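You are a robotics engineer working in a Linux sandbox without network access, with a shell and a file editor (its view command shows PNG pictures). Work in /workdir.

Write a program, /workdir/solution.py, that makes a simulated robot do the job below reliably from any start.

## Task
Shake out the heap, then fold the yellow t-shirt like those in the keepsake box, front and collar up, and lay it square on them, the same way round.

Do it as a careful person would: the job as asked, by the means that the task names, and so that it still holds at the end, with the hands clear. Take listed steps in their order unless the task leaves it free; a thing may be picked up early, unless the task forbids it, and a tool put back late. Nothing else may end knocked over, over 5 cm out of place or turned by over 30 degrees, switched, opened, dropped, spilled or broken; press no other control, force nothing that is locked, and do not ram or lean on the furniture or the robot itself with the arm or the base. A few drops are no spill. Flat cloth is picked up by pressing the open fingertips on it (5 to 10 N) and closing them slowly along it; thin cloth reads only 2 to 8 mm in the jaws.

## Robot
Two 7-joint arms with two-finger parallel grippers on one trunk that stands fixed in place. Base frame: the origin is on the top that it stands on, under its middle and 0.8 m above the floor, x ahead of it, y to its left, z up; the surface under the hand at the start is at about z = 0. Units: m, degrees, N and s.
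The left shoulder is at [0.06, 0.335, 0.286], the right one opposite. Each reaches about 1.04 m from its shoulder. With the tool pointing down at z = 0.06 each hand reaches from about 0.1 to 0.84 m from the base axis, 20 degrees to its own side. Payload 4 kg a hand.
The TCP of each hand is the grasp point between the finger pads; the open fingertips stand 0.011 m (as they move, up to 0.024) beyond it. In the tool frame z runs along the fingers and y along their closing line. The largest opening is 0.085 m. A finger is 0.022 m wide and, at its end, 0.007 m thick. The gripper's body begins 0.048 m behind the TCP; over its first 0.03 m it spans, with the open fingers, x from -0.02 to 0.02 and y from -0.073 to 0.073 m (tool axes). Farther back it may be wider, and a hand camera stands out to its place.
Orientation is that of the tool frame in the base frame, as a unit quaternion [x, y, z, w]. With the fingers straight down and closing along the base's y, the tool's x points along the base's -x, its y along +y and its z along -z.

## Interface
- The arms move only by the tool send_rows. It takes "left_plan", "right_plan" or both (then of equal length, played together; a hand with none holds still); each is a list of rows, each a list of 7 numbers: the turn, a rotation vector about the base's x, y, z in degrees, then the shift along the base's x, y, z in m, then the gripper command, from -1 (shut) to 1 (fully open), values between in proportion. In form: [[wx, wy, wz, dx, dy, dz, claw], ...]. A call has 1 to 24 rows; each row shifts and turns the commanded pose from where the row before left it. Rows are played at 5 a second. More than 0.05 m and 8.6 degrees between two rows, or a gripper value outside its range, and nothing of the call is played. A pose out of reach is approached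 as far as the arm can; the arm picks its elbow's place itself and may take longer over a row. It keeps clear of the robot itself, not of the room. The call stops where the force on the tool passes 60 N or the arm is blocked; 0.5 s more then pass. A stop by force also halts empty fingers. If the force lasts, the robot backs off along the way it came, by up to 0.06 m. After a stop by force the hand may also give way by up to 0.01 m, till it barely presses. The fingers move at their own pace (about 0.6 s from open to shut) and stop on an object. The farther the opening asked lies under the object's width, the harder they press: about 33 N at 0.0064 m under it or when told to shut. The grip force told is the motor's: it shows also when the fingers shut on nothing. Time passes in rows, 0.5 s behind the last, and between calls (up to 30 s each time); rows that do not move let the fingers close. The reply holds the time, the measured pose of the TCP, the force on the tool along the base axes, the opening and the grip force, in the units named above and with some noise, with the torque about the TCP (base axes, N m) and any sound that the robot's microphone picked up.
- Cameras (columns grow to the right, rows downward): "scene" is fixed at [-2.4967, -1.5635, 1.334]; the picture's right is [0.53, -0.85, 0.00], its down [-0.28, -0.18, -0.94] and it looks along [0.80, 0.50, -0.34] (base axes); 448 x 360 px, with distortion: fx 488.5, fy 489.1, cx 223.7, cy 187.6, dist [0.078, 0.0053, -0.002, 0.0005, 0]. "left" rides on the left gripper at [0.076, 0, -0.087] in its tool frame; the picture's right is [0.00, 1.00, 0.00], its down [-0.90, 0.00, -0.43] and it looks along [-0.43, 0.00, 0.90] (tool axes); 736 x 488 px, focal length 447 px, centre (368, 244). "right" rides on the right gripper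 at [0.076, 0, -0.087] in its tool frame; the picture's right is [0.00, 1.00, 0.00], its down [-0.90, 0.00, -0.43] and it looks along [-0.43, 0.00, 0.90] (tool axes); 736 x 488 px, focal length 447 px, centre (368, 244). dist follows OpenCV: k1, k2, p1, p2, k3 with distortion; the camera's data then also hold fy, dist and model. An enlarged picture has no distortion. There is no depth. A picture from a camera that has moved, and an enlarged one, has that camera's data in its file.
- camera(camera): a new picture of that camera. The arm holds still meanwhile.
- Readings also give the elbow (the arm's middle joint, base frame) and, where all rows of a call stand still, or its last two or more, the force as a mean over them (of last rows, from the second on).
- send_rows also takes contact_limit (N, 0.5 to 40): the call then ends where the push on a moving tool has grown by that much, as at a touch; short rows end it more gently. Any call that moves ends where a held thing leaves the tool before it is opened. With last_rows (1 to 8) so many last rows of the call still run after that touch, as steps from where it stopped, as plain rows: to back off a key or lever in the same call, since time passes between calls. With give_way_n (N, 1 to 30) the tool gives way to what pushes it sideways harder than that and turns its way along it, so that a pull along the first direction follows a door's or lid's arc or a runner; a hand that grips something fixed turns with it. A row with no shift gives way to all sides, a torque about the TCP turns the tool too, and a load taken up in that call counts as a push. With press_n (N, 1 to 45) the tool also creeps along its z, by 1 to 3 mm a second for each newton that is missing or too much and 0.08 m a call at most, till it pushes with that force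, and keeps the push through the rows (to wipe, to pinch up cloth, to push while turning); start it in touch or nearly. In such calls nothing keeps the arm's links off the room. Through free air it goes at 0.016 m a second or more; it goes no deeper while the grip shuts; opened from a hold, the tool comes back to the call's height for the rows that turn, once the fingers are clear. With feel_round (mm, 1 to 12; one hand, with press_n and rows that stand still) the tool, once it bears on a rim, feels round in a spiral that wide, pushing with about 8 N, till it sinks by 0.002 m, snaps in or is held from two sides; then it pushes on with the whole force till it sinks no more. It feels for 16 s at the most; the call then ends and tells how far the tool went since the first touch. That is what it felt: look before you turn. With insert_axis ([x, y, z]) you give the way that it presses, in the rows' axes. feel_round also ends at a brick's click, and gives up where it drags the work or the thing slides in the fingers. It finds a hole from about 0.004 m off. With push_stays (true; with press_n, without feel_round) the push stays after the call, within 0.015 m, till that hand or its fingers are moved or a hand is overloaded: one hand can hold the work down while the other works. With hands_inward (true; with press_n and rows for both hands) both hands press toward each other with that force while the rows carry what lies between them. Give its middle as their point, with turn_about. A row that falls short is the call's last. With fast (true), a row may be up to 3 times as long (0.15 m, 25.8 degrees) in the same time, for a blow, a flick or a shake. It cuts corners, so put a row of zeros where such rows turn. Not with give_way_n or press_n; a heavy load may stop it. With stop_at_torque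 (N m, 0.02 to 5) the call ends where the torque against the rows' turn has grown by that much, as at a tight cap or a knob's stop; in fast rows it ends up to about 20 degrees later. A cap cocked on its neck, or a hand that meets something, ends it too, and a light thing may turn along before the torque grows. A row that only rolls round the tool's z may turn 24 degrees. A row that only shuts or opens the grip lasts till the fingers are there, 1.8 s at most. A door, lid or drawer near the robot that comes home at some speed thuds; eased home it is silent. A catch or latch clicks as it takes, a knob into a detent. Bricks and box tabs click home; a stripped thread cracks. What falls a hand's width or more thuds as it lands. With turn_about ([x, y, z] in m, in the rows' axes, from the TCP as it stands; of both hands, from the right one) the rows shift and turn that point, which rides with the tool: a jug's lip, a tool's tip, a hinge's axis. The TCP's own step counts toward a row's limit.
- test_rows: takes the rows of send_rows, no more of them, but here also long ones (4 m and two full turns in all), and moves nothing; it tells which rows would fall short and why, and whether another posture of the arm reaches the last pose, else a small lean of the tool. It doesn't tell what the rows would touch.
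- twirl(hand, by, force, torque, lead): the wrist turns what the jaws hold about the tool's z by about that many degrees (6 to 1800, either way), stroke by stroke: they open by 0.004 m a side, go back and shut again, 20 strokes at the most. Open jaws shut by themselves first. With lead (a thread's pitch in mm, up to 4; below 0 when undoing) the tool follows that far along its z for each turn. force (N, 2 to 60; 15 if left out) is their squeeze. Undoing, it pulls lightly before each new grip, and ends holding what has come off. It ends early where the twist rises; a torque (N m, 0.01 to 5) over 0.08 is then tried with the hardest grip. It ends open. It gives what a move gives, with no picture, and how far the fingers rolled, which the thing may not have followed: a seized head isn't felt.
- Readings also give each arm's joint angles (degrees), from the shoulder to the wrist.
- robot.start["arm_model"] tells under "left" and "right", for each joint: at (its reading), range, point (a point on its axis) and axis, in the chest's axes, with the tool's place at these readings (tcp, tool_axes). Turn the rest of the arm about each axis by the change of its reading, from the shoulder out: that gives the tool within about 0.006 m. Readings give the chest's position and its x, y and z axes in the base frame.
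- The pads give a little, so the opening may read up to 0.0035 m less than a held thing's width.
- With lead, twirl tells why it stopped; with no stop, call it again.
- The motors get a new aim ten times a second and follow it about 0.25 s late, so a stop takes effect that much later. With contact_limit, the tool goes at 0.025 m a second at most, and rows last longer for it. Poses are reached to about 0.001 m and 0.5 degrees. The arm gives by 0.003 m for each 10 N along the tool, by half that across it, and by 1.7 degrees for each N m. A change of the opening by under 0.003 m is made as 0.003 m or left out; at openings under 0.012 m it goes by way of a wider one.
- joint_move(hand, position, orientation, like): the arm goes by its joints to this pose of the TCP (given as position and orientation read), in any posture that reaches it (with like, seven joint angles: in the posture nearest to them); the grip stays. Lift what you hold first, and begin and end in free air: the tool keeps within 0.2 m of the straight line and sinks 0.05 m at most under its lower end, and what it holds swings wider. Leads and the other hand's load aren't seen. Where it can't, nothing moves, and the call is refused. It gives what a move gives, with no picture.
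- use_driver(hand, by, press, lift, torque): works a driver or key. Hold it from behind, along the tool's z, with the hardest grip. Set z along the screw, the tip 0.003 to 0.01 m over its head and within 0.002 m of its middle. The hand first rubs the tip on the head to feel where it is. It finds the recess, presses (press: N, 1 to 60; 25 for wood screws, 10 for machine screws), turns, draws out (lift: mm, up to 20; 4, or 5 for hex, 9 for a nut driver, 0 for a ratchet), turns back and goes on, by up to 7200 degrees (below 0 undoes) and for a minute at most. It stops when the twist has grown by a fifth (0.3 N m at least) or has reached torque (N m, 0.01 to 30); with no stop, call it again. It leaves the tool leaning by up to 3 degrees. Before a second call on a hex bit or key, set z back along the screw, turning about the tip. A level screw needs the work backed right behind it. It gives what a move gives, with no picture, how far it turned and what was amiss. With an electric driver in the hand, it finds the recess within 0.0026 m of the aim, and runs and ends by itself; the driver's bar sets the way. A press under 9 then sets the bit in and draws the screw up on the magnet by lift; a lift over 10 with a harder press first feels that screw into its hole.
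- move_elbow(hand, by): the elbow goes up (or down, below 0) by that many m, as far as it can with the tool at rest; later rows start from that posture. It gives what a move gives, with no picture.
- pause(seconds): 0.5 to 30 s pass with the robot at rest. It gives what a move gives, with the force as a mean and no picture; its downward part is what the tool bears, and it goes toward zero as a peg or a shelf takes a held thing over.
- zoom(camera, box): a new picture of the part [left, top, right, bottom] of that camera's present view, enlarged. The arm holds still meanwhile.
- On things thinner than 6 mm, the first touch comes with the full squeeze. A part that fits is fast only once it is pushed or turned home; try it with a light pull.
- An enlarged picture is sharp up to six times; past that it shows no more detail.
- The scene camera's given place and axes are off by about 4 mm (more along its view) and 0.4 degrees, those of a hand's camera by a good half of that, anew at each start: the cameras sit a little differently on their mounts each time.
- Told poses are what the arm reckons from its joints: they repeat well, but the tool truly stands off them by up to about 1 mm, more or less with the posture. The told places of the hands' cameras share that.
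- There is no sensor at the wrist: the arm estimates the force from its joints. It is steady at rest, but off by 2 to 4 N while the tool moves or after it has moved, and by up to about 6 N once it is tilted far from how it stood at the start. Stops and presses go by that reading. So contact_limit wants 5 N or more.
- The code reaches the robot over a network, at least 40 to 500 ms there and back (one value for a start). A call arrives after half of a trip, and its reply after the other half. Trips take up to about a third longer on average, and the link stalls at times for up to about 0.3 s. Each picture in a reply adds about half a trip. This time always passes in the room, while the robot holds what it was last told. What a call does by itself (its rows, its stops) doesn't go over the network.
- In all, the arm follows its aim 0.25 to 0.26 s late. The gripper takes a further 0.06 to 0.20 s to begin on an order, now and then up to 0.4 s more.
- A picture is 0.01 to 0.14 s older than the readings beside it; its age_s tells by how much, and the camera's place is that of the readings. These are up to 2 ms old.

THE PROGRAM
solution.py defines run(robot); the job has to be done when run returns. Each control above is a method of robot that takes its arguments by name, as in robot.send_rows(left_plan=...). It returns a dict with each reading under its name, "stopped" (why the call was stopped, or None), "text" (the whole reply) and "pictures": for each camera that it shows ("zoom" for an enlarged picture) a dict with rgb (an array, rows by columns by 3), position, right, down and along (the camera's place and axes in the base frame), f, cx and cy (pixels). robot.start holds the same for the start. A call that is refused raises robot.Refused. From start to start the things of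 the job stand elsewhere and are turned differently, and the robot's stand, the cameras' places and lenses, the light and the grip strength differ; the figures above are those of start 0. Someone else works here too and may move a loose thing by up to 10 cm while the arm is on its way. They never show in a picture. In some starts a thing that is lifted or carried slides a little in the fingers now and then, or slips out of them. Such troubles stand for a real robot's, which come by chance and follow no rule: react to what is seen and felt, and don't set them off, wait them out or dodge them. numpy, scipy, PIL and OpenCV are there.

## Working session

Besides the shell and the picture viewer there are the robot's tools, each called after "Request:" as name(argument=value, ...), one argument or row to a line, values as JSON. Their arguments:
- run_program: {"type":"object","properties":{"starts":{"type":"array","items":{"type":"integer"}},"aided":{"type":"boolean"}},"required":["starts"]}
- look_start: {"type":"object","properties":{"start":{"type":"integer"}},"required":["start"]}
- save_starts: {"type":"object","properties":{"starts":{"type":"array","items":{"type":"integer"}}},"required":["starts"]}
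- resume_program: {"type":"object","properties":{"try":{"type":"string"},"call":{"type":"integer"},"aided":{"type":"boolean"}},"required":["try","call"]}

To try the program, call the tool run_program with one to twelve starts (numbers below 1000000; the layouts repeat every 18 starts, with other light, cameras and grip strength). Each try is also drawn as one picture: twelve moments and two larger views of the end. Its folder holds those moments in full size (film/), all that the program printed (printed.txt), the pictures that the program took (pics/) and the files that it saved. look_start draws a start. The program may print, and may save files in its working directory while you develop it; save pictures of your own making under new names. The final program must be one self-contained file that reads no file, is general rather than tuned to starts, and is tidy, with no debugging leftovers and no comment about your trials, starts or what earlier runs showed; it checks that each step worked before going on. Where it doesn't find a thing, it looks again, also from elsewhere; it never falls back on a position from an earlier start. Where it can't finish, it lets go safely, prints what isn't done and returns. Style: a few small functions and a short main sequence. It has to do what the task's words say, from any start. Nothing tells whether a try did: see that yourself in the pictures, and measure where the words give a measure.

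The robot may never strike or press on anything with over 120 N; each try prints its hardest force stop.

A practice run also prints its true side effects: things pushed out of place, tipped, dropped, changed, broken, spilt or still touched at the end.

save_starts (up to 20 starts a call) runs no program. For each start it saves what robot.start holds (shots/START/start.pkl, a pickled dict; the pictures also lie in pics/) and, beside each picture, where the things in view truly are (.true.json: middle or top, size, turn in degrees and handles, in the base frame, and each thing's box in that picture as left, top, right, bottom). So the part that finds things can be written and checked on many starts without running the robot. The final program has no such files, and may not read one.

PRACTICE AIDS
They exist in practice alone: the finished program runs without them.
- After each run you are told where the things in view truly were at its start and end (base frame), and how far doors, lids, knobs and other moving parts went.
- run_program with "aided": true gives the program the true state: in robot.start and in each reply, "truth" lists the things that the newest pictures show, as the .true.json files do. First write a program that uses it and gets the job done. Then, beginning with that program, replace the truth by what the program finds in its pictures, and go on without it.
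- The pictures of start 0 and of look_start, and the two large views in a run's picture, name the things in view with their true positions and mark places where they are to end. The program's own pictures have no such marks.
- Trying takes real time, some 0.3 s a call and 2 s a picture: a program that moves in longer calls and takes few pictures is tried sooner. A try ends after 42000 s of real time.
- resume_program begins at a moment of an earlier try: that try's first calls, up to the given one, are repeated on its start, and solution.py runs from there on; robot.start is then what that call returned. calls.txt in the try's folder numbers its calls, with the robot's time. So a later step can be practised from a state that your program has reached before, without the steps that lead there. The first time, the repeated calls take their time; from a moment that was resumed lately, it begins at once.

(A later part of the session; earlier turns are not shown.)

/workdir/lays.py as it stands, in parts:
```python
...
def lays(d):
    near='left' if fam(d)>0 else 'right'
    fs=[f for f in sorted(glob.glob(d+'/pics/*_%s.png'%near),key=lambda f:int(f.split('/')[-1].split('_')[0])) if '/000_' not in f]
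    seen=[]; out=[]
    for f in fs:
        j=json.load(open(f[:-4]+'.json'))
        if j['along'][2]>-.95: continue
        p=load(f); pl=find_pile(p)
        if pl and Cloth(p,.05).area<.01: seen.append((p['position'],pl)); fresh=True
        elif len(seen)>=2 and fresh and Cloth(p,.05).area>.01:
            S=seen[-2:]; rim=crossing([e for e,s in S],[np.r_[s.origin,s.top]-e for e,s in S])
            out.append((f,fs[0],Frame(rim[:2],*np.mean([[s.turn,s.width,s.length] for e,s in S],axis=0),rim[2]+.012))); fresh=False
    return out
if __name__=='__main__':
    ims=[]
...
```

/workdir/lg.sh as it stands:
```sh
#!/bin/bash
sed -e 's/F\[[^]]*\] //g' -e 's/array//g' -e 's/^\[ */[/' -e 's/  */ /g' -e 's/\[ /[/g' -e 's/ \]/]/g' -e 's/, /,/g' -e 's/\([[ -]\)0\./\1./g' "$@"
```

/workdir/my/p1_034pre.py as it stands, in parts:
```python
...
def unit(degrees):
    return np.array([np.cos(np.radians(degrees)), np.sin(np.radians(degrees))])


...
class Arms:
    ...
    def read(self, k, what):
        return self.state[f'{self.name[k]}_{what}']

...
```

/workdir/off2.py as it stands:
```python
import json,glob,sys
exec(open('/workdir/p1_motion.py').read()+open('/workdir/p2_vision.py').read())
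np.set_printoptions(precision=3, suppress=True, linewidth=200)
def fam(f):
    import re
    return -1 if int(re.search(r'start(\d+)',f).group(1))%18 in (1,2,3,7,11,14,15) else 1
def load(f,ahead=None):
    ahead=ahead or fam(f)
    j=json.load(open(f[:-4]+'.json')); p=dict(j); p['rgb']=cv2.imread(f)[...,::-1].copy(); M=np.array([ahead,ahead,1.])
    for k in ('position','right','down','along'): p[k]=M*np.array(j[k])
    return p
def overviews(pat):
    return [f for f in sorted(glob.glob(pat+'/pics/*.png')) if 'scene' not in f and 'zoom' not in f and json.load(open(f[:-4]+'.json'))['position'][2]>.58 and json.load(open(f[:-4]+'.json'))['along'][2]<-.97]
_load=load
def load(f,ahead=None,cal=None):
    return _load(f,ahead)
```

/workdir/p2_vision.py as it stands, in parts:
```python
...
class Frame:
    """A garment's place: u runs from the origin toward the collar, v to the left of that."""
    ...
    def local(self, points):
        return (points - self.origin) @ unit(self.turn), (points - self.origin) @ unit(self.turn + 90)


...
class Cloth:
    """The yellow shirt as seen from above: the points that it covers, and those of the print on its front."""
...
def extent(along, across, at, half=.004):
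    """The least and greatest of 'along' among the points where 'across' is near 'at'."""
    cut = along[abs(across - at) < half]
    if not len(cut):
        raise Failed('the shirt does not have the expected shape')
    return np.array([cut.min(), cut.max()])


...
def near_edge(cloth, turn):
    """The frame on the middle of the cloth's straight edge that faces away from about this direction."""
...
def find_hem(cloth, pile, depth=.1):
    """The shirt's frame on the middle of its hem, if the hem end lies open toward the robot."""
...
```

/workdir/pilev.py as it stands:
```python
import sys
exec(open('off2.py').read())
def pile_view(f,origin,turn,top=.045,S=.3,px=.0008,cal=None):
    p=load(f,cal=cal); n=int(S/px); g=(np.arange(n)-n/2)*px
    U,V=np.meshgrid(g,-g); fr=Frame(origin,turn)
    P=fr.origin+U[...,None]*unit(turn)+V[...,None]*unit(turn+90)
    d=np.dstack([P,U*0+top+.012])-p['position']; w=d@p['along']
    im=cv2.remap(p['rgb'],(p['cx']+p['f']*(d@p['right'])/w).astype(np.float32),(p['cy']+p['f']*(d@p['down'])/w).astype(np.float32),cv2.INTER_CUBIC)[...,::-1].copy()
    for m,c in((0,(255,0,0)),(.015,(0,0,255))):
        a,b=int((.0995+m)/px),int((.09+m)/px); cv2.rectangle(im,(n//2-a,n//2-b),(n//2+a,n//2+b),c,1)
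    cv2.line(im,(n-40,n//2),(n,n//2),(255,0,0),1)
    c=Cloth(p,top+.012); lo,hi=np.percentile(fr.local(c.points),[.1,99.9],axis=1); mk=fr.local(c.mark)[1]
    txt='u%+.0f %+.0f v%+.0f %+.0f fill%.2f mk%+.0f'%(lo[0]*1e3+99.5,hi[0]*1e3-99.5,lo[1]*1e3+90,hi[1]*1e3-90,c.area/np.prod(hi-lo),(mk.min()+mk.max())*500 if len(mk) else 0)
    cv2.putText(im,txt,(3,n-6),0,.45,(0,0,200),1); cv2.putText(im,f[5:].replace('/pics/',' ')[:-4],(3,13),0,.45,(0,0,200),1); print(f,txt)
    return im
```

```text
truly, parts that move: embossing press lever turns from 0 (shut) to 48 (open) degrees: -0 at the start, -0 to -0 on the way, -0 at the end; booklet stapler lever turns from 0 (shut) to 48 (open) degrees: -0 at the start, -0 to -0 on the way, -0 at the end; hole punch lever turns from 0 (shut) to 48 (open) degrees: -0 at the start, -0 to -0 on the way, -0 at the end; eyelet press lever turns from 0 (shut) to 48 (open) degrees: -0 at the start, -0 to -0 on the way, -0 at the end; shavings drawer slides from 0 (shut) to 52 (open) mm: 0 at the start, 0 to 0 on the way, 0 at the end; label printer print key slides from 0 (shut) to 3 (open) mm: -0 at the start, -0 to -0 on the way, -0 at the end; label printer delete key slides from 0 (shut) to 3 (open) mm: -0 at the start, -0 to -0 on the way, -0 at the end; label printer r key slides from 0 (shut) to 3 (open) mm: -0 at the start, -0 to -0 on the way, -0 at the end

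start 250: the program ran to its end; ended at 541 s after 220 calls; force stops 0; side effects: none; picture: runs/034_start250/film.png
truly, at the start (base frame, m): small yellow t-shirt middle [0.14, 0.136, 0.023], its own corners (two of the hem, then the upper outer ends) [[0.231, 0.124, 0.002], [0.185, 0.203, 0.015], [0.118, 0.238, 0.011], [0.139, 0.028, 0.001]], the middle of its top edge [0.051, 0.204, 0.015], 24% lying open; label printer print key middle [0.484, 0.597, 0.029], slid to -0.0 (shut 0.0, open 0.003); label printer r key middle [0.511, 0.628, 0.029], slid to -0.0 (shut 0.0, open 0.003); label printer z key middle [0.484, 0.65, 0.029], slid to -0.0 (shut 0.0, open 0.003); label printer delete key middle [0.538, 0.597, 0.029], slid to -0.0 (shut 0.0, open 0.003); label printer q key middle [0.511, 0.65, 0.029], slid to -0.0 (shut 0.0, open 0.003); label printer i key middle [0.538, 0.628, 0.029], slid to -0.0 (shut 0.0, open 0.003); label printer y key middle [0.484, 0.673, 0.029], slid to -0.0 (shut 0.0, open 0.003); label printer h key middle [0.538, 0.65, 0.029], slid to -0.0 (shut 0.0, open 0.003); label printer p key middle [0.511, 0.673, 0.029], slid to -0.0 (shut 0.0, open 0.003); tape lid middle [0.605, 0.634, 0.053], turned to -0.0 degrees (shut 0.0, open 105.0); rubber stamp middle [0.42, 0.51, 0.039], turned 90.0 degrees; label printer x key middle [0.484, 0.695, 0.029], slid to -0.0 (shut 0.0, open 0.003); label printer g key middle [0.538, 0.673, 0.029], slid to -0.0 (shut 0.0, open 0.003); label printer o key middle [0.511, 0.695, 0.029], slid to -0.0 (shut 0.0, open 0.003); label printer f key middle [0.538, 0.695, 0.029], slid to -0.0 (shut 0.0, open 0.003)
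truly, at the end (base frame, m): small yellow t-shirt middle [0.069, 0.523, 0.058], its own corners (two of the hem, then the upper outer ends) [[0.177, 0.572, 0.046], [0.151, 0.483, 0.047], [0.071, 0.533, 0.063], [0.07, 0.527, 0.052]], the middle of its top edge [0.155, 0.516, 0.054], 31% lying open; folded blue t-shirt middle [0.079, 0.526, 0.034], turned -89.0 degrees; folded pink t-shirt middle [0.075, 0.519, 0.014], turned -91.0 degrees; keepsake box middle [0.078, 0.52, 0.012], turned -90.0 degrees; embossing press lever middle [0.676, 0.16, 0.118], turned to -0.0 degrees (shut 0.0, open 48.0); embossing press middle [0.648, 0.16, 0.036], turned -90.0 degrees; lease middle [0.05, 0.83, 0.0], its own corners [[0.155, 0.979, 0.0], [-0.055, 0.979, 0.0], [-0.055, 0.682, 0.0], [0.155, 0.682, 0.0]], 100% lying open; loan card middle [0.28, 0.5, 0.001], turned -180.0 degrees; booklet stapler lever middle [0.67, -0.08, 0.102], turned to -0.0 degrees (shut 0.0, open 48.0)
truly, parts that move: label printer print key slides from 0 (shut) to 3 (open) mm: -0 at the start, -0 to -0 on the way, -0 at the end; label printer r key slides from 0 (shut) to 3 (open) mm: -0 at the start, -0 to -0 on the way, -0 at the end; label printer z key slides from 0 (shut) to 3 (open) mm: -0 at the start, -0 to -0 on the way, -0 at the end; label printer delete key slides from 0 (shut) to 3 (open) mm: -0 at the start, -0 to -0 on the way, -0 at the end; label printer q key slides from 0 (shut) to 3 (open) mm: -0 at the start, -0 to -0 on the way, -0 at the end; label printer i key slides from 0 (shut) to 3 (open) mm: -0 at the start, -0 to -0 on the way, -0 at the end; label printer y key slides from 0 (shut) to 3 (open) mm: -0 at the start, -0 to -0 on the way, -0 at the end; label printer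 h key slides from 0 (shut) to 3 (open) mm: -0 at the start, -0 to -0 on the way, -0 at the end
```

```bash
cd /workdir; cat sumr.sh; ./sumr.sh 034 | cut -c1-900
```

```text
#!/bin/bash
# sumr.sh RUN : compact story of each start
for d in runs/$1_start*; do echo "=== ${d#runs/} $(grep -o 'e0\.[0-9]*' $d/log.txt | sort | head -1)"; ./lg.sh $d/log.txt | grep -E '>>|FAILED|again|Not done|folded on' | grep -vE '>> (inside|near_edge|lowest_point \[|jaws \.0|find_box|free_limit|sleeve_ends)' | sed -E 's/^\[[0-9]*\] //; s/>> //; s/\(-?1,0?([.0-9]*),[-.0-9]*\)/\1/g; s/jaws 0 //; s/\] None/]/; s/(take_lowest .[0-9]{3})[0-9]*/\1/; s/take_lowest/span/; s/ t [0-9.]* \+1.*//; s/find_hem/hem/; s/measure_pile/pile/' | cut -c1-150 | tr '\n' ' '; echo; done
=== 034_start216 e0.22
[.0091] [.0021] span .230 [.012] span .394 [.0025] span .406 [.0032,.0061] hem [.253 .159 -34.24 .272 .297 .] [.0061,.0036] hem [.113 .051 -2.172 .276 .377 .] lies_flat True [.0047,.0047] pile [.074 .517 -.157 .171 .189 .043] [.0068,.0072] fault it is not the shape of the others Doing it again,because forced hem None [.008] [.0025] span .278 [.0] [.0029] span .390 [.0025,.0076] hem None [.0047] [.0029] span .252 [.0025] span .334 [.0029,.0047] hem [.228 .071 -4.909 .29 .222 .] [.0044,.0025] hem None [.0032] [.004] span .400 [.0025] span .301 [.0] [.0029] span .368 [.0036,.0029] hem [.193 .035 11.186 .298 .244 .] [.0047,.004] Trying again,because dev time is up Not done: the yellow t-shirt is not neatly folded on the pile,because it would not lie flat and fold neatly. 
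=== 034_start236 e0.23
[.01] [.0047] span .274 [.0005] [.0025] span .390 [.0027,.0032] hem [.086 .1 -4.416 .287 .304 .] [.004,.0053] hem [.067 .044 -.092 .284 .378 .] lies_flat True [.0045,.0047] pile [-.025 .53 1.528 .173 .19 .046] [.0067,.0065] fault it is not the shape of the others Doing it again,because forced hem None [.008] [.0025] span .287 [.0025] span .371 [.0065,.0053] hem None [.0045] [.0025] span .248 [.0015] span .379 [.0027,.0035] hem [.117 .056 -4.451 .242 .257 .] [.006,.0027] carry:568 FAILED the shirt slipped out of a hand Trying again,because the shirt slipped out of a hand SHORT release:199 ["left hand out of reach,approached as far as the arm can: row 4 (row 4: the arm would meet the robot's body; short by .011 m and .0 hem None [.0067] [.0032] span .257 [.0] [.0032] span .403 Trying again,because dev time is up Not done: the yellow t-shirt is not neatly folded on the pile,because it would
=== 034_start237 e0.24
[.0088] [.0024] span .236 [.0027] span .351 [.0032,.0048] hem [.082 .076 .252 .294 .276 .] [.0024,.0048] hem [.067 .06 -4.358 .279 .383 .] lies_flat True [.0048,.0036] pile [-.019 .526 1.217 .171 .188 .042] [.0065,.0068] fault it is not the shape of the others Doing it again,because forced hem None [.0077] [.0024] span .268 [.0] [.0027] span .379 [.0032,.0027] hem [.105 .062 2.958 .297 .257 .] [.0041,.0032] hem None [.0044] [.0027] span .329 [.0036] span .368 [.0027,.006] hem None [.008] lowest_point None [.0027] span .194 [.0041] span .366 [.0027,.0048] Trying again,because dev time is up Not done: the yellow t-shirt is not neatly folded on the pile,because it would not lie flat and fold neatly. 
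=== 034_start238 e0.31
[.0092] [.0033] span .251 [.0029] span .366 [.0035,.004] hem [.137 .054 -.026 .291 .291 .] [.0064,.004] hem [.113 .028 .943 .288 .366 .] lies_flat True [.0044,.0053] pile [.081 .529 .897 .171 .191 .04] [.0079,.0073] roughness .06720465020479463 fault None Doing it again,because forced hem None [.0053] [.0024] span .267 [.0035] span .364 [.004,.0029] hem [.144 .106 -9.008 .285 .318 .] [.0055,.0055] hem [.118 .05 -1.423 .292 .392 .] lies_flat True [.0024,.0033] pile [.084 .529 -.991 .171 .191 .045] [.0077,.0073] roughness .09610505520489655 fault None The yellow t-shirt lies folded on the pile. 
=== 034_start239 e0.26
[.0076] [.0053] span .253 [.004] span .376 [.004,.004] hem [.148 .078 -2.385 .289 .285 .] [.0048,.0053] hem [.112 .045 2.055 .289 .359 .] lies_flat True [.0027,.0023] pile [.081 .524 1.356 .173 .19 .046] [.0071,.0071] carry:568 FAILED a move fell short (out of reach) Trying again,because a move fell short (out of reach) hem None [.004] SHORT span:653 ['right hand out of reach,approached as far as the arm can: row 1'] [.0032] span .382 [.0023] span .377 [.004,.0036] hem [.159 .077 -3.013 .288 .277 .] [.004,.0021] hem None [.0048] [.0027] span .341 [.0036] span .399 [.0036,.0048] hem [.156 .119 -9.473 .29 .285 .] [.0036,.0036] hem [.107 .037 2.238 .292 .37 .] lies_flat True [.0044,.0027] pile [.081 .524 1.543 .172 .19 .045] [.0071,.0044] [.0044] fault it is not square on the pile Not done: the yellow t-shirt is not neatly folded on the pile,because forced. 
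=== 034_start241 e0.25
[.0084] [.0029] span .268 [.0032] span .393 [.0041,.0032] hem [.082 .099 -6.132 .28 .296 .] [.0023,.0064] hem [.067 .039 -.193 .273 .377 .] lies_flat True [.0049,.0043] pile [-.022 .524 1.176 .17 .189 .046] [.0064,.0043] [.0049] fault it is not square on the pile Doing it again,because forced hem None [.0041] [.0029] span .279 [.0035] span .368 [.0029,.0035] hem [.1 .104 -6.453 .264 .291 .] [.0049,.0032] hem [.073 .053 .931 .263 .383 .] lies_flat True [.0029,.0032] pile [-.02 .522 -.335 .17 .188 .044] [.0072,.0061] fault it is not square on the pile The yellow t-shirt lies folded on the pile. 
=== 034_start243 e0.23
[.0091] [.0087] span .239 [.0025] span .373 [.0036,.0044] hem [.129 .067 -1.439 .281 .285 .] [.0036,.0047] hem [.106 .05 -2.007 .294 .366 .] lies_flat True [.004,.0025] pile [.031 .526 .365 .172 .189 .048] [.0061,.0072] fault it is not square on the pile Doing it again,because forced hem None [.0065] [.0025] stopped in row 5 (right hand): the held thing left the tool; the commanded pose is now the measured one span .268 [.0021] span .398 [.004,.0051] hem [.154 .06 3.087 .271 .275 .] [.0051,.0025] hem [.106 .044 1.167 .283 .394 .] [.004] SHORT span:653 ['right hand out of reach,approached as far as the arm can: row 1'] [.0032] span .388 [.0015] span .363 [.0032,.0036] hem [.161 -.027 23.685 .279 .319 .] [.0029,.0029] hem [.11 .037 2.927 .276 .381 .] [.0047] [.004] span .345 [.0025] span .357 [.0029,.0055] Trying again,because dev time is up Not done: the yellow t-shirt is not neatly folde
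=== 034_start244 e0.24
[.008] [.004] span .238 [.0032] span .384 [.0032,.0032] hem [.136 .056 -.398 .295 .274 .] [.006,.0056] hem [.105 .043 2.05 .293 .368 .] lies_flat True [.0056,.0036] pile [.028 .573 1.218 .169 .186 .038] [.0076,.0056] roughness .16357396451562212 fault it is creased Doing it again,because forced hem None [.0072] [.0] [.0027] span .275 [.0] [.0032] span .400 [.0032,.0027] hem [.162 .076 .088 .294 .264 .] [.0048,.006] hem [.113 .062 2.882 .272 .345 .] lies_flat True [.0032,.0036] pile [.031 .572 -1.538 .169 .186 .039] [.0068,.0027] [.0036] [.0052] fault it is not square on the pile The yellow t-shirt lies folded on the pile. 
=== 034_start245 e0.23
[.0083] [.0032] span .267 [.0024] span .385 pinch:185 FAILED a move fell short (stopped in row 2 (right hand): the force on the tool passed its limit at 63 N (the readings are from after the sto Trying again,because a move fell short (stopped in row 2 (right hand): the force on the tool passed its limit at 63 N (the readings are from after the hem None [.0068] [.0027] span .259 [.0024] span .378 [.0032,.0027] hem [.094 .072 -3.593 .292 .288 .] [.0041,.0065] hem [.069 .053 -.451 .281 .355 .] lies_flat True [.0044,.0036] pile [-.02 .526 .691 .171 .19 .045] [.008,.0068] roughness .06127963795127214 fault None Doing it again,because forced hem None [.0077] [.0024] span .272 [.0027] span .408 [.0065,.0027] hem [.09 .097 -7.906 .284 .304 .] [.0041,.0048] hem [.067 .054 -4.567 .282 .379 .] lies_flat True [.0044,.0044] pile [-.018 .525 -.402 .172 .19 .049] [.008,.0065] roughness .068713351203889
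=== 034_start247 e0.26
[.0095] [.0035] span .251 [.0] [.0032] span .410 [.0065,.0065] hem [.15 .084 -.365 .294 .273 .] [.0053,.0045] hem [.107 .044 -4.524 .276 .377 .] lies_flat True [.0053,.0055] pile [.08 .522 1.255 .172 .19 .045] [.008,.0067] fault its collar is not in the middle Doing it again,because forced hem None [.0088] [.0025] span .258 [.0025] span .338 [.006,.0075] hem None [.0065] [.0025] span .250 [.0027] span .411 [.0035,.0045] hem [.175 .074 -.879 .292 .268 .] [.006,.0047] hem [.117 .048 -1.943 .282 .386 .] [.006] [.0035] span .346 [.0035] span .358 [.0073,.0027] hem [.153 .093 -3.201 .293 .306 .] [.0045,.0047] Trying again,because dev time is up Not done: the yellow t-shirt is not neatly folded on the pile,because it would not lie flat and fold neatly. 
=== 034_start248 e0.23
[.0068] [.004] span .256 [.0023] span .372 [.0036,.0029] hem [.103 .058 -6.843 .298 .293 .] [.0059,.0068] hem [.05 .051 6.028 .278 .368 .] lies_flat True [.0023,.0032] pile [-.019 .577 1.118 .172 .19 .047] [.0072,.0072] roughness .048228744577565416 fault None Doing it again,because forced hem None [.0059] [.0023] span .281 [.004] span .357 [.004,.0032] hem None [.0049] [.0023] span .276 [.0023] span .354 [.0032,.0036] hem [.111 .046 -6.544 .298 .274 .] [.0072,.002] hem [.07 .049 2.487 .271 .348 .] [.004] [.0023] span .373 [.0023] span .389 [.0036,.0036] hem [.098 .121 -12.339 .294 .302 .] [.0032,.0065] Trying again,because dev time is up Not done: the yellow t-shirt is not neatly folded on the pile,because it would not lie flat and fold neatly. 
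=== 034_start250 e0.30
[.0057] [.0052] span .296 [.0023] span .378 [.0047,.0021] hem [.17 .07 1.146 .284 .265 .] [.0036,.0057] hem [.116 .054 -1.905 .284 .377 .] lies_flat True [.0039,.0036] pile [.078 .524 .946 .174 .191 .046] [.0065,.0044] [.0036] [.0036] roughness .11077558314511528 fault it is creased Doing it again,because forced hem None [.0036] [.0023] span .273 [.0029] span .370 [.0052,.0029] hem [.178 .111 -7.366 .293 .255 .] [.0029,.0039] hem [.119 .047 -3.41 .285 .387 .] lies_flat True [.0029,.0036] pile [.078 .525 .743 .173 .191 .051] [.0068,.0044] [.0044] fault it is not the shape of the others The yellow t-shirt lies folded on the pile. 
```

```bash
cd /workdir && python3 lays.py '034*'
```

```text
runs/034_start216/pics/155_left.png u+1 -14 v-9 -5 fill0.84 mk-10
    +v [63, 76, 80, 85] -v [-82, -88, -101] rough 0.30 it is not the shape of the others
runs/034_start236/pics/156_right.png u+3 +6 v+5 +6 fill0.83 mk+2
    +v [72, 86, 84, 96] -v [-81, -83, -83] rough 0.20 it is not the shape of the others
runs/034_start237/pics/146_right.png u+0 -1 v-4 -2 fill0.85 mk+5
    +v [59, 64, 72, 87] -v [-81, -87, -94] rough 0.06 it is not the shape of the others
runs/034_start238/pics/138_left.png u+4 +2 v+3 +3 fill0.94 mk+11
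    +v [88, 90, 92, 93] -v [-73, -80, -87] rough 0.07 None
runs/034_start238/pics/252_left.png u+5 +6 v+5 +0 fill0.90 mk+9
    +v [72, 77, 87, 91] -v [-78, -83, -85] rough 0.10 None
runs/034_start239/pics/309_left.png u+5 -3 v-15 -2 fill0.87 mk-12
    +v [71, 90, 81, 84] -v [-91, -98, -106] rough 0.26 it is not square on the pile
runs/034_start241/pics/148_right.png u-20 -7 v-17 +5 fill0.87 mk-1
    +v [88, 88, 88, 89] -v [-103, -105, -106] rough 0.20 it is not square on the pile
runs/034_start241/pics/260_right.png u-27 +17 v-15 +6 fill0.85 mk+10
    +v [79, 84, 85, 81] -v [-104, -103, -103] rough 0.73 it is not square on the pile
runs/034_start243/pics/139_left.png u-19 +5 v+1 +10 fill0.81 mk-0
    +v [99, 99, 99, 99] -v [-83, -84, -90] rough 0.07 it is not square on the pile
runs/034_start244/pics/136_left.png u-2 -1 v+0 -8 fill0.92 mk+4
    +v [73, 83, 73, 75] -v [-82, -90, -90] rough 0.16 it is creased
runs/034_start244/pics/276_left.png u-12 -7 v-0 -8 fill0.88 mk+8
    +v [60, 65, 76, 80] -v [-83, -90, -86] rough 0.14 it is not square on the pile
runs/034_start245/pics/192_right.png u-8 -3 v+0 +3 fill0.90 mk+2
    +v [87, 89, 91, 92] -v [-83, -87, -90] rough 0.06 None
runs/034_start245/pics/301_right.png u-3 -6 v-2 +3 fill0.91 mk-5
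    +v [80, 93, 92, 92] -v [-86, -89, -93] rough 0.07 None
runs/034_start247/pics/146_left.png u-4 +0 v-7 -12 fill0.91 mk+10
    +v [71, 75, 77, 78] -v [-92, -94, -97] rough 0.06 its collar is not in the middle
runs/034_start248/pics/147_right.png u-3 -8 v+0 +10 fill0.92 mk-8
    +v [100, 100, 99, 90] -v [-83, -87, -90] rough 0.05 None
runs/034_start250/pics/144_left.png u-13 -11 v-11 -9 fill0.89 mk+2
    +v [74, 78, 81, 82] -v [-90, -101, -97] rough 0.11 it is creased
runs/034_start250/pics/263_left.png u-0 -0 v-12 +8 fill0.91 mk-3
    +v [90, 91, 98, 98] -v [-91, -102, -101] rough 0.06 it is not the shape of the others
```

View /workdir/my/a.png

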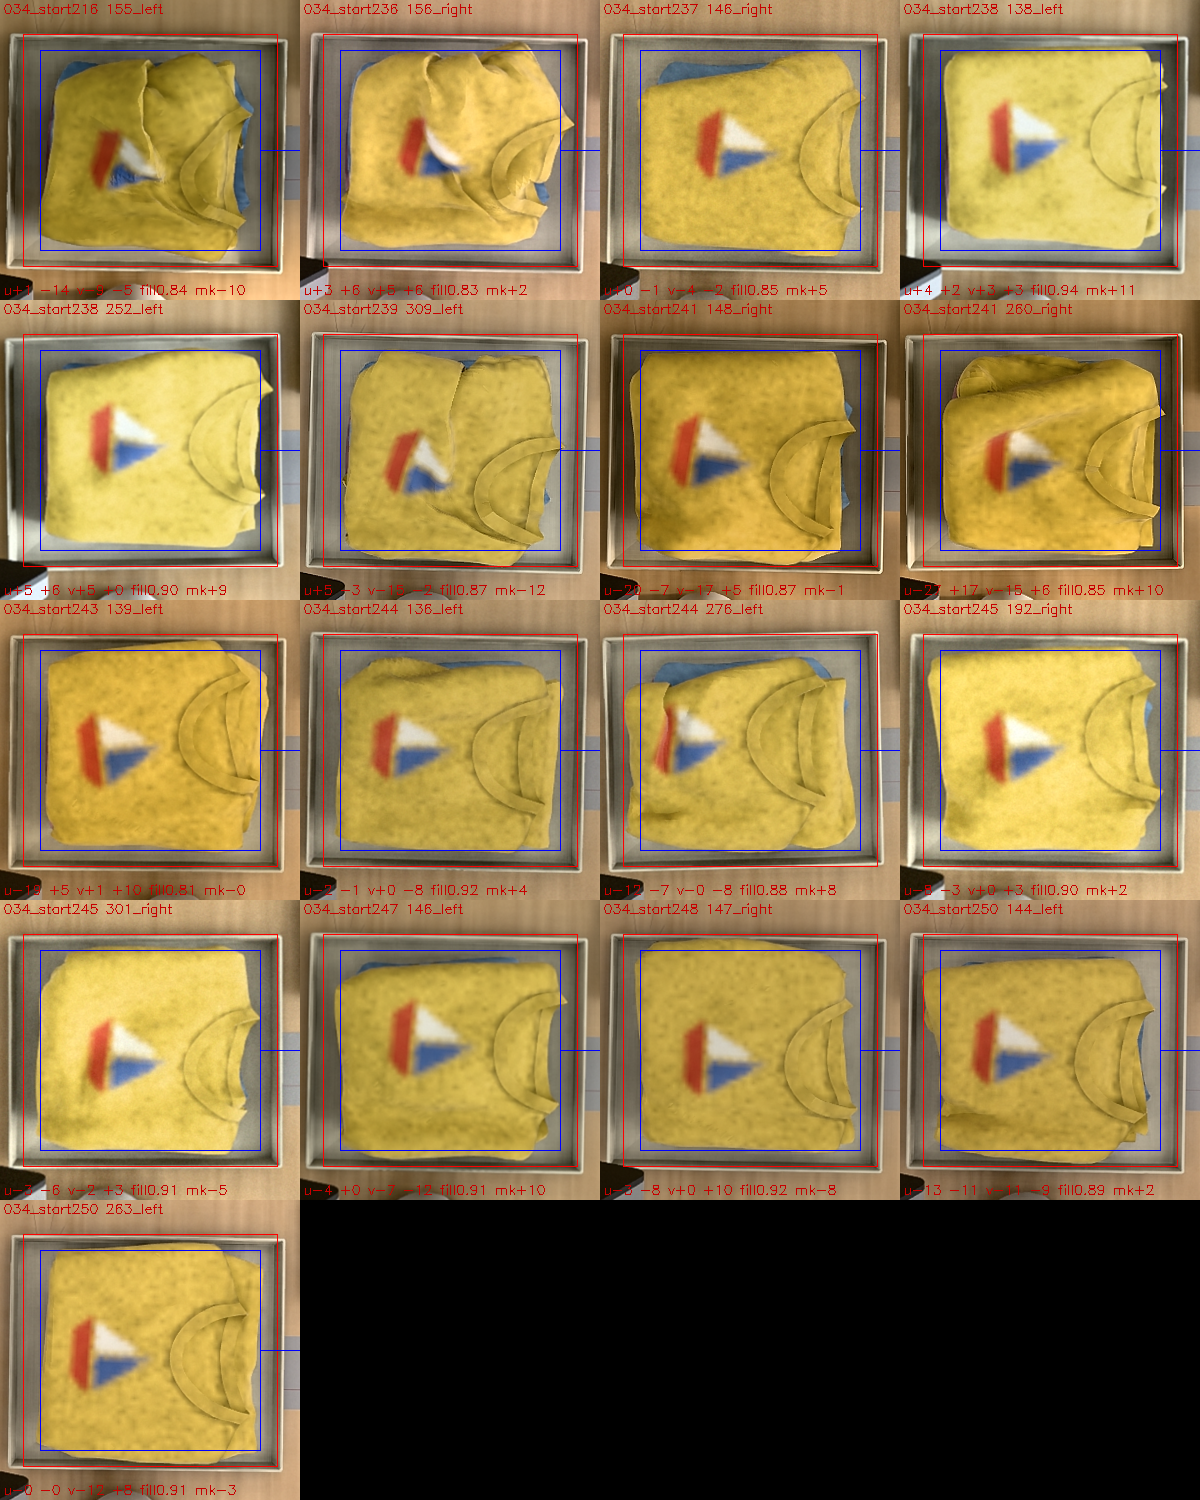

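```bash
cd /workdir && cat > halves.py <<'E'
# half-folded state before every lay, rectified in its own frame, with the pinch places
exec(open('lays.py').read().split("if __name__")[0])
num=lambda f:int(f.split('/')[-1].split('_')[0])
def rect(p,fr,u0,u1,v0,v1,px,z=.006):
    U,V=np.meshgrid(np.arange(u0,u1,px),np.arange(v1,v0,-px))
    P=fr.origin+U[...,None]*unit(fr.turn)+V[...,None]*unit(fr.turn+90)
    d=np.dstack([P,U*0+z])-p['position']; w=d@p['along']
    return cv2.remap(p['rgb'],(p['cx']+p['f']*(d@p['right'])/w).astype(np.float32),(p['cy']+p['f']*(d@p['down'])/w).astype(np.float32),cv2.INTER_CUBIC)[...,::-1].copy()
if __name__=='__main__':
    ims=[]; px=.0012
    for d in [x for a in sys.argv[1:] for x in sorted(glob.glob('runs/'+a))]:
        ov=sorted(overviews(d),key=num)
        for f,cal,pl in lays(d):
            o=[o for o in ov if num(o)<num(f)][-1]; p=load(o); h=Cloth(p,.006); hf=near_edge(h,0)
            im=rect(p,hf,-.015,.225,-.23,.23,px)
            ac=hf.local(h.mark)[1]; line=(ac.min()+ac.max())/4-pl.width/2+(-.003 if '034' in d else .002)
            for e in extent(*hf.local(h.points),line)+[.021,-.023]:
                x,y=int((e+.015)/px),int((.23-line)/px); cv2.rectangle(im,(x-9,y-21),(x+9,y+21),(0,0,255))
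            cv2.putText(im,d[5:].replace('_start',':')+' '+str(num(f)),(2,12),0,.42,(0,0,255)); ims.append(im)
    n=min(6,len(ims)); ims+=[ims[0]*0]*(-len(ims)%n)
    cv2.imwrite('my/a.png',np.vstack([np.hstack(ims[i:i+n]) for i in range(0,len(ims),n)]))
E
python3 halves.py '034*'
```

```text
(no output)
```

View /workdir/my/a.png

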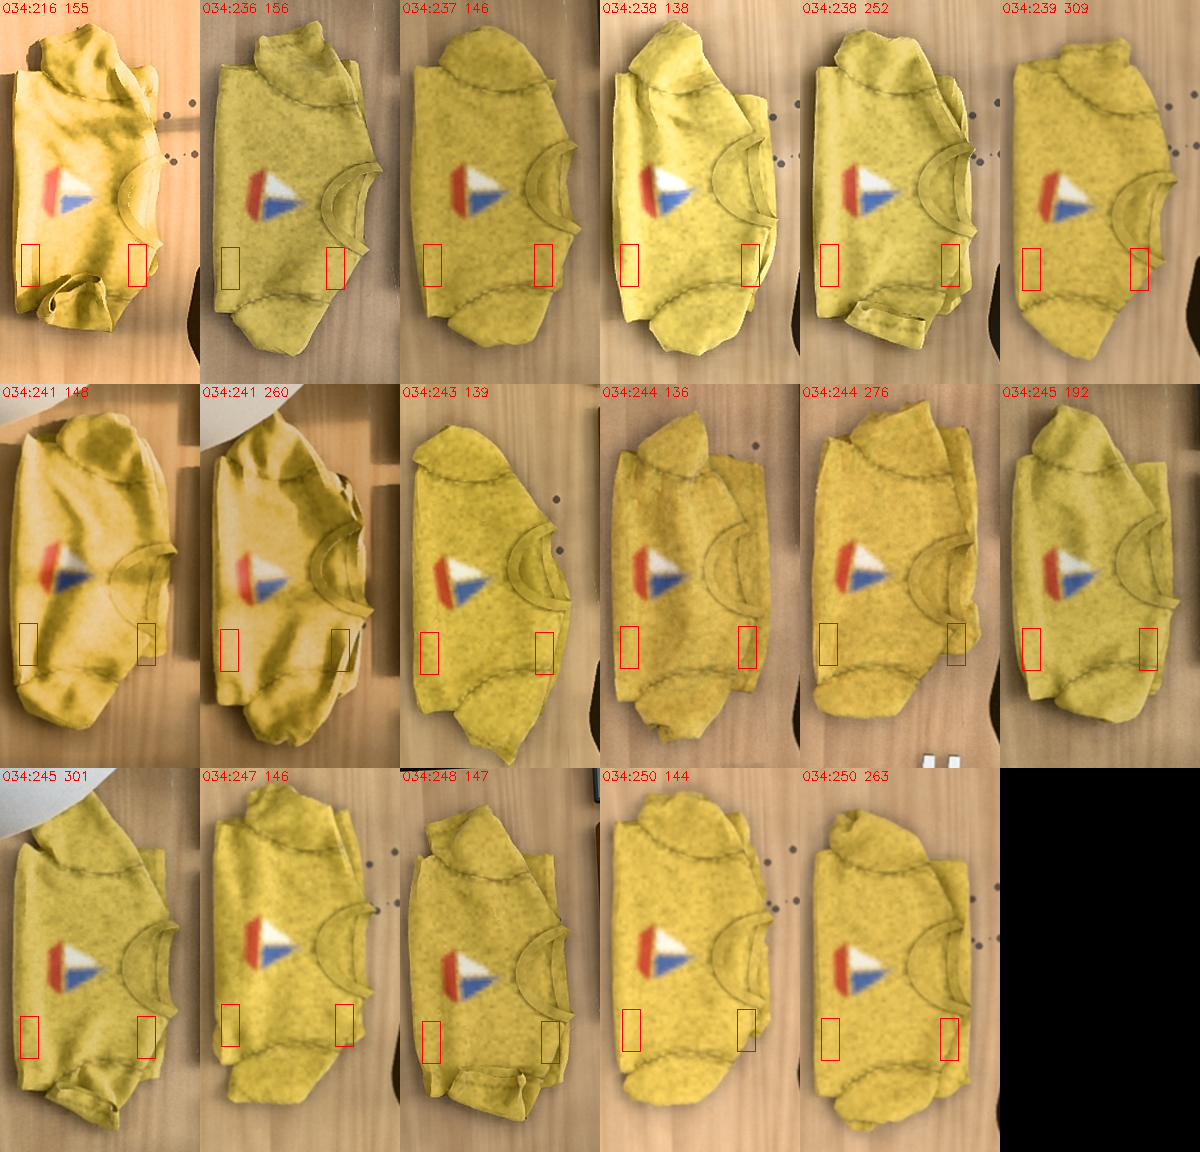

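```bash
cd /workdir && python3 halves.py '033*'
```

```text
(no output)
```

View /workdir/my/a.png

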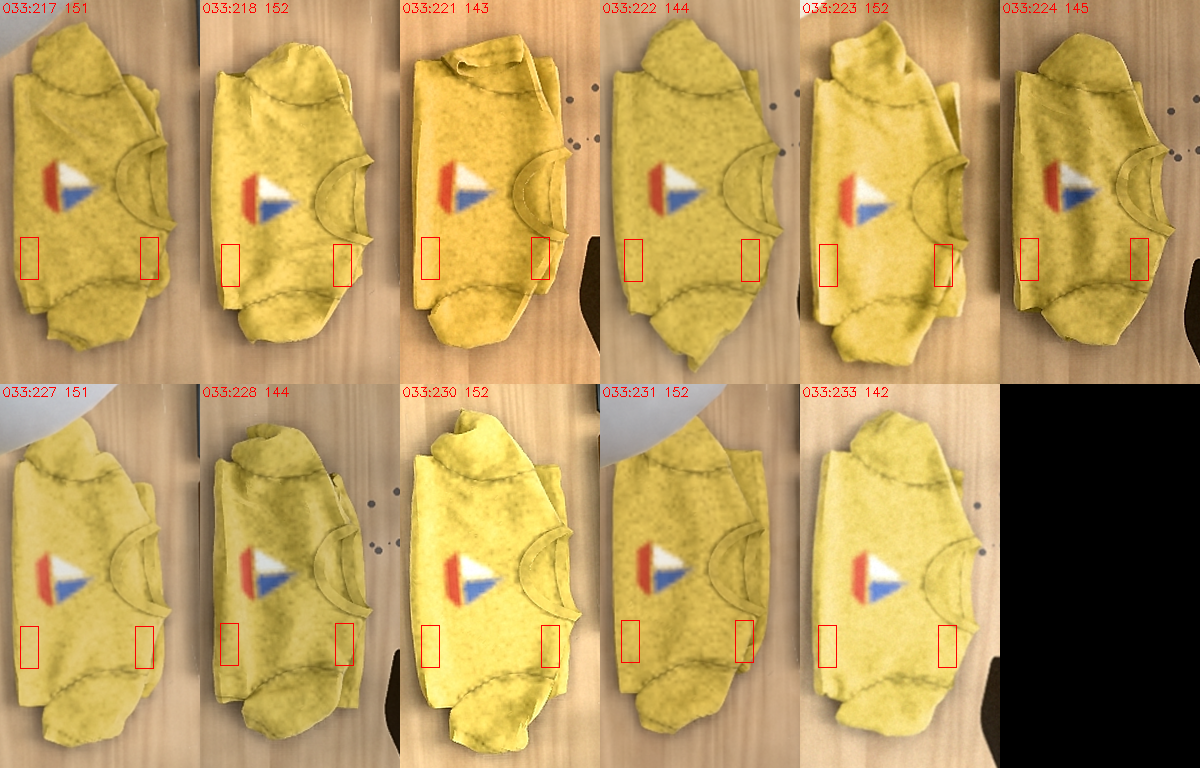

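```bash
cd /workdir && cat > flats.py <<'E'
# flat state before every half fold, in the hem frame, with the pinch places
exec(open('halves.py').read().rsplit("if __name__",1)[0])
pile=Frame((0,0),0,.171,.19)
ims=[]; px=.002
for d in [x for a in sys.argv[1:] for x in sorted(glob.glob('runs/'+a))]:
    ov=sorted(overviews(d),key=num)
    for f,cal,pl in lays(d):
        o=[o for o in ov if num(o)<num(f)][-2]; p=load(o); c=Cloth(p,.006); s=find_hem(c,pile)
        im=rect(p,s,-.02,.38,-.23,.23,px); fold=s.length-pl.length+.001
        sides=extent(*s.local(c.points)[::-1],fold-.03)
        for k in BOTH:
            x,y=int((fold+.02)/px),int((.23-(sides.mean()+k*(np.ptp(sides)/2-.018)))/px); cv2.rectangle(im,(x-7,y-5),(x+7,y+5),(0,0,255))
        cv2.line(im,(0,115),(200,115),(255,0,0)); cv2.line(im,(10,0),(10,230),(255,0,0))
        cv2.putText(im,d[5:].replace('_start',':')+' '+str(num(f))+' %.1f'%s.turn,(12,12),0,.42,(0,0,255)); ims.append(im)
n=min(6,len(ims)); ims+=[ims[0]*0]*(-len(ims)%n)
cv2.imwrite('my/a.png',np.vstack([np.hstack(ims[i:i+n]) for i in range(0,len(ims),n)]))
E
python3 flats.py '034*' '033*'
```

```text
(no output)
```

View /workdir/my/a.png

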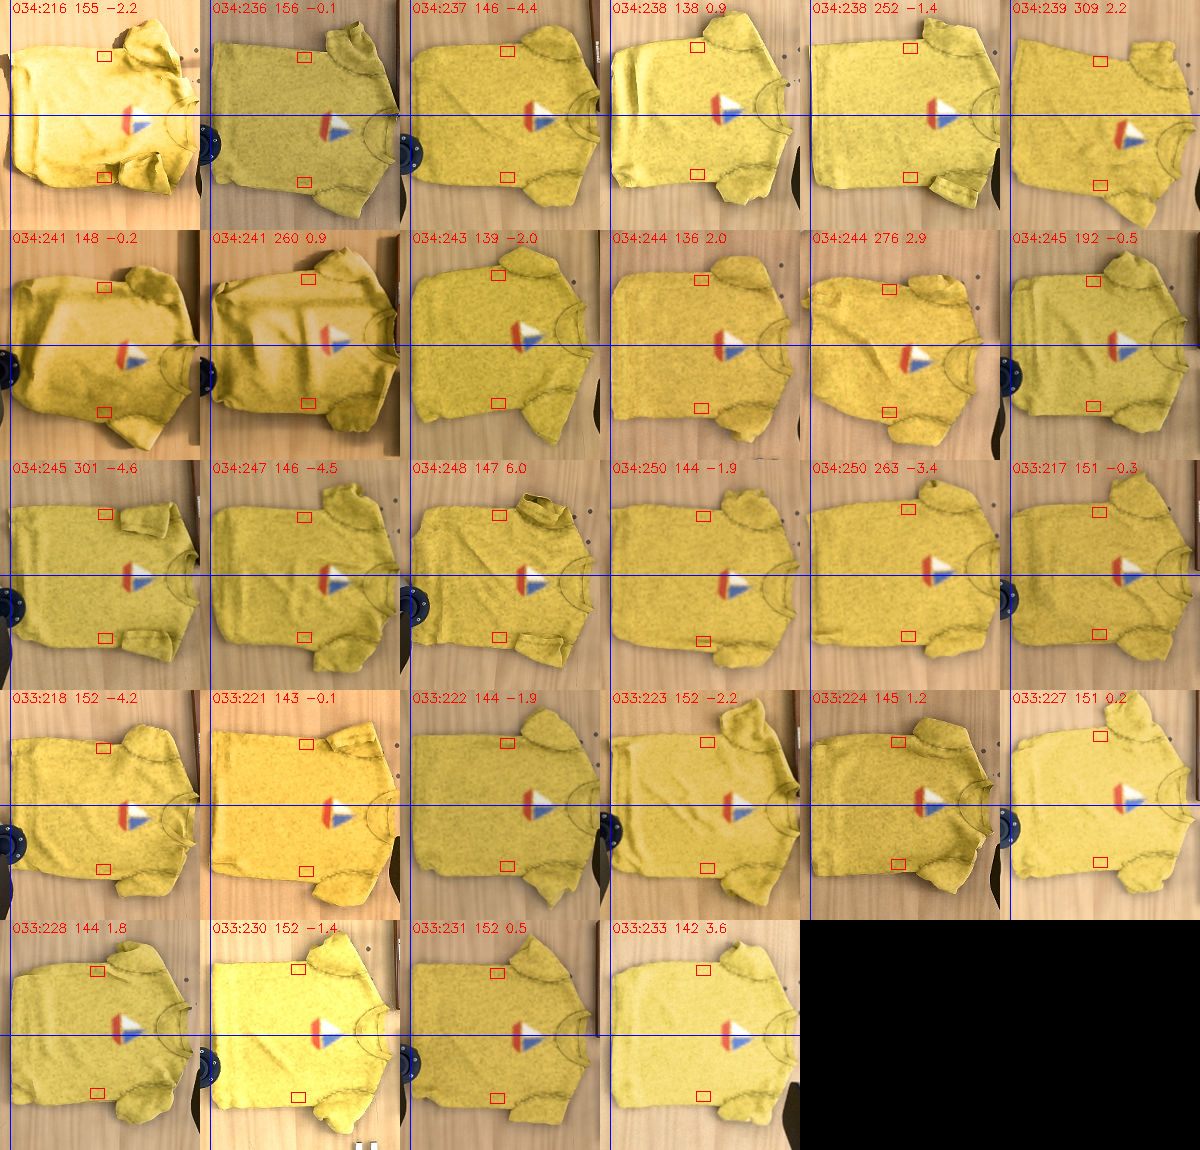

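```bash
cd /workdir && grep -n -B6 -A2 "FAILED" runs/034_start245/log.txt | cut -c1-420 | head -14; echo; grep -n -B3 -A1 "FAILED" runs/034_start239/log.txt | cut -c1-700 | head -8; ls runs/034_start245/top*; cat diag2.py
```

```text
37-[1301] overview:545 t 134.3 +1:[0.3 0.46 0.23][0 0 0] F[-0.  0.8 -0.7] gap0.0848 e0.69 q[41, -15, -150, 101, -8, 66, -8] -1:[0.261 0.049 0.487][90 0 25] F[-0.4 1.  0.5] gap0.0852 e0.67 q[-2, -22, -113, 58, -8, 90, -29]
38-[1305] ready:484 t 138.4 +1:[0.33 0.269 0.281][0 0 0] F[ 0.8 1.4 -1.9] gap0.0848 e0.69 q[17, -16, -142, 92, -10, 76, 23] -1:[ 0.329 -0.27  0.28 ][0 0 0] F[-0.  2.7 -0.8] gap0.0852 e0.69 q[20, -16, -138, 92, -11, 76, 24]
39-[1309] >> sleeve_ends {-1: array([ 0.195, -0.143], dtype=float32), 1: array([0.427, 0.22 ], dtype=float32)}
40-[1309] >> inside [ 0.207 -0.124]
41-[1309] >> inside [0.412 0.204]
42-[1313] hover:177 t 147.6 +1:[0.417 0.21 0.04 ][-134  0  0] F[ 0.4 0.2 -0.3] gap0.0408 e0.56 q[9, -48, -137, 95, -40, 53, -85] -1:[ 0.203 -0.132 0.04 ][60 0 0] F[-0.3 1.1 -0.3] gap0.0405 e0.65 q[-19, -30, -150, 127, -31, 30, 13]
43:[1323] pinch:185 FAILED a move fell short (stopped in row 2 (right hand): the force on the tool passed its limit at 63 N (the readings are from after the stop); the commanded pose is now the measured one) t 148.6 +1:[0.418 0.211 0.015][-135  0  0] F[ 0.8 0.9 -1.5] gap0.0408 e0.55 q[8, -50, -138, 96, -42, 50, -84] -1:[ 0.202 -0.132 0.014][60 0 0] F[-0.3 0.9 -0.6] gap0.0405 e0.63 q[-22, -34, -154, 128, -34, 25, 16]
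44-[1323]    goal {-1: array([ 0.202, -0.131, -0.003, 59.699,  0.   ,  0.   ]), 1: array([   0.418,    0.21 ,   -0.003, -134.29 ,    0.   ,    0.   ])} ["left joints allow a turn about the tool's z of: [180.0, -230.0]", "right joints allow a turn about the tool's z of: [110.0, -290.0]", 'head pan, tilt: [-34.0, 68.8]', 'stops so far: 1, the hardest at 63 N', 'stopped in row 2 (right hand): the force on the tool passe
45-[1323] Trying again, because a move fell short (stopped in row 2 (right hand): the force on the tool passed its limit at 63 N (the readings are from after the stop); the commanded pose is now the measured one)

79-[2018] hover:177 t 204.6 +1:[ 0.294 -0.03  0.037][ 4 3 -1] F[ 6.4 19.5 -0.5] gap0.05 e0.63 q[55, 35, -5, 112, 10, 31, -72] -1:[ 0.41 -0.046 0.037][ 2 -8 1] F[ -3.6 -17.4  0.5] gap0.05 e0.60 q[31, 41, -6, 98, -2, 47, -32]
80-[2029] pinch:185 t 205.5 +1:[ 0.295 -0.031 0.001][ 5 3 -1] F[ 8.1 37.2 14.2] gap0.0512 e0.61 q[56, 40, -4, 112, 11, 26, -73] -1:[ 0.413 -0.044 0.001][ 2 -8 2] F[ -9. -32.9  9.6] gap0.0508 e0.58 q[30, 45, -7, 99, -2, 41, -31]
81-[2109] >> jaws 0 [(1, 0.0071, 10.8), (-1, 0.0071, 10.4)] None
82:[2252] carry:568 FAILED a move fell short (out of reach) t 214.8 +1:[-0.006 0.445 0.362][-6 10 4] F[7.7 2.8 0.3] gap0.0063 e0.51 q[-3, -58, 20, 110, 20, 114, 31] -1:[0.121 0.475 0.36 ][ 1 -42 59] F[-4.5 -1.7 0.8] gap0.0063 e0.55 q[50, 51, -35, 64, -55, 41, -28]
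83-[2252]    goal {1: array([0.   , 0.461, 0.364, 1.356, 7.998, 0.189]), -1: array([  0.127,   0.461,   0.364,   1.356, -39.744,  63.604])} ["left joints allow a turn about the tool's z of: [150.0, -340.0]", "right joints allow a turn about the tool's z of: [150.0, -270.0]"]
runs/034_start245/top0055.png
runs/034_start245/top0066.png
runs/034_start245/top0134.png
runs/034_start245/top0164.png
runs/034_start245/top0234.png
runs/034_start245/top0271.png
runs/034_start245/top0304.png
runs/034_start245/top0344.png
runs/034_start245/top0388.png
runs/034_start245/top0415.png
runs/034_start245/top0496.png
runs/034_start245/top0534.png
runs/034_start245/top0567.png
runs/034_start245/top0604.png
runs/034_start245/top0649.png
# the view after each diagonal lay (with the sleeve picks) and the one after the sleeve lay
exec(open('off2.py').read())
import re
def top(p):
    X,Y=np.meshgrid(np.arange(165)*.003+.02,.33-np.arange(165)*.003); dd=np.dstack([X,Y,X*0+.005])-p['position']; w=dd@p['along']
    return cv2.remap(cv2.GaussianBlur(p['rgb'],(0,0),.7),(p['cx']+p['f']*(dd@p['right'])/w).astype(np.float32),(p['cy']+p['f']*(dd@p['down'])/w).astype(np.float32),cv2.INTER_LINEAR)[...,::-1].copy()
ims=[]; skip=int(sys.argv[1])
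for d in [x for a in sys.argv[2:] for x in sorted(glob.glob('runs/'+a))]:
    L=open(d+'/log.txt').read().split('\n'); ov=sorted(overviews(d),key=lambda f:int(f.split('/')[-1].split('_')[0])); n=-1; m=0
    for i,l in enumerate(L):
        if ' overview:' in l: n+=1
        if '>> sleeve_ends' in l and n+1<len(ov):
            m+=1
            if m<=skip and not d.endswith('200'): continue
            im=top(load(ov[n]))
            for e,c in zip(re.findall(r'array\(\[([^\]]*)\]',l),((255,0,0),(0,0,255))):
                e=[float(x) for x in e.split(',')]; cv2.circle(im,(int((e[0]-.02)/.003),int((.33-e[1])/.003)),3,c,-1)
            cv2.putText(im,d.split('start')[1]+':%d'%m,(2,11),0,.4,(0,0,200)); ims.append(np.pad(np.hstack([im,top(load(ov[n+1]))]),((0,3),(0,8),(0,0))))
n=4; ims+=[ims[0]*0]*(-len(ims)%n)
cv2.imwrite('my/a.png',np.vstack([np.hstack(ims[i:i+n]) for i in range(0,len(ims),n)]))
```

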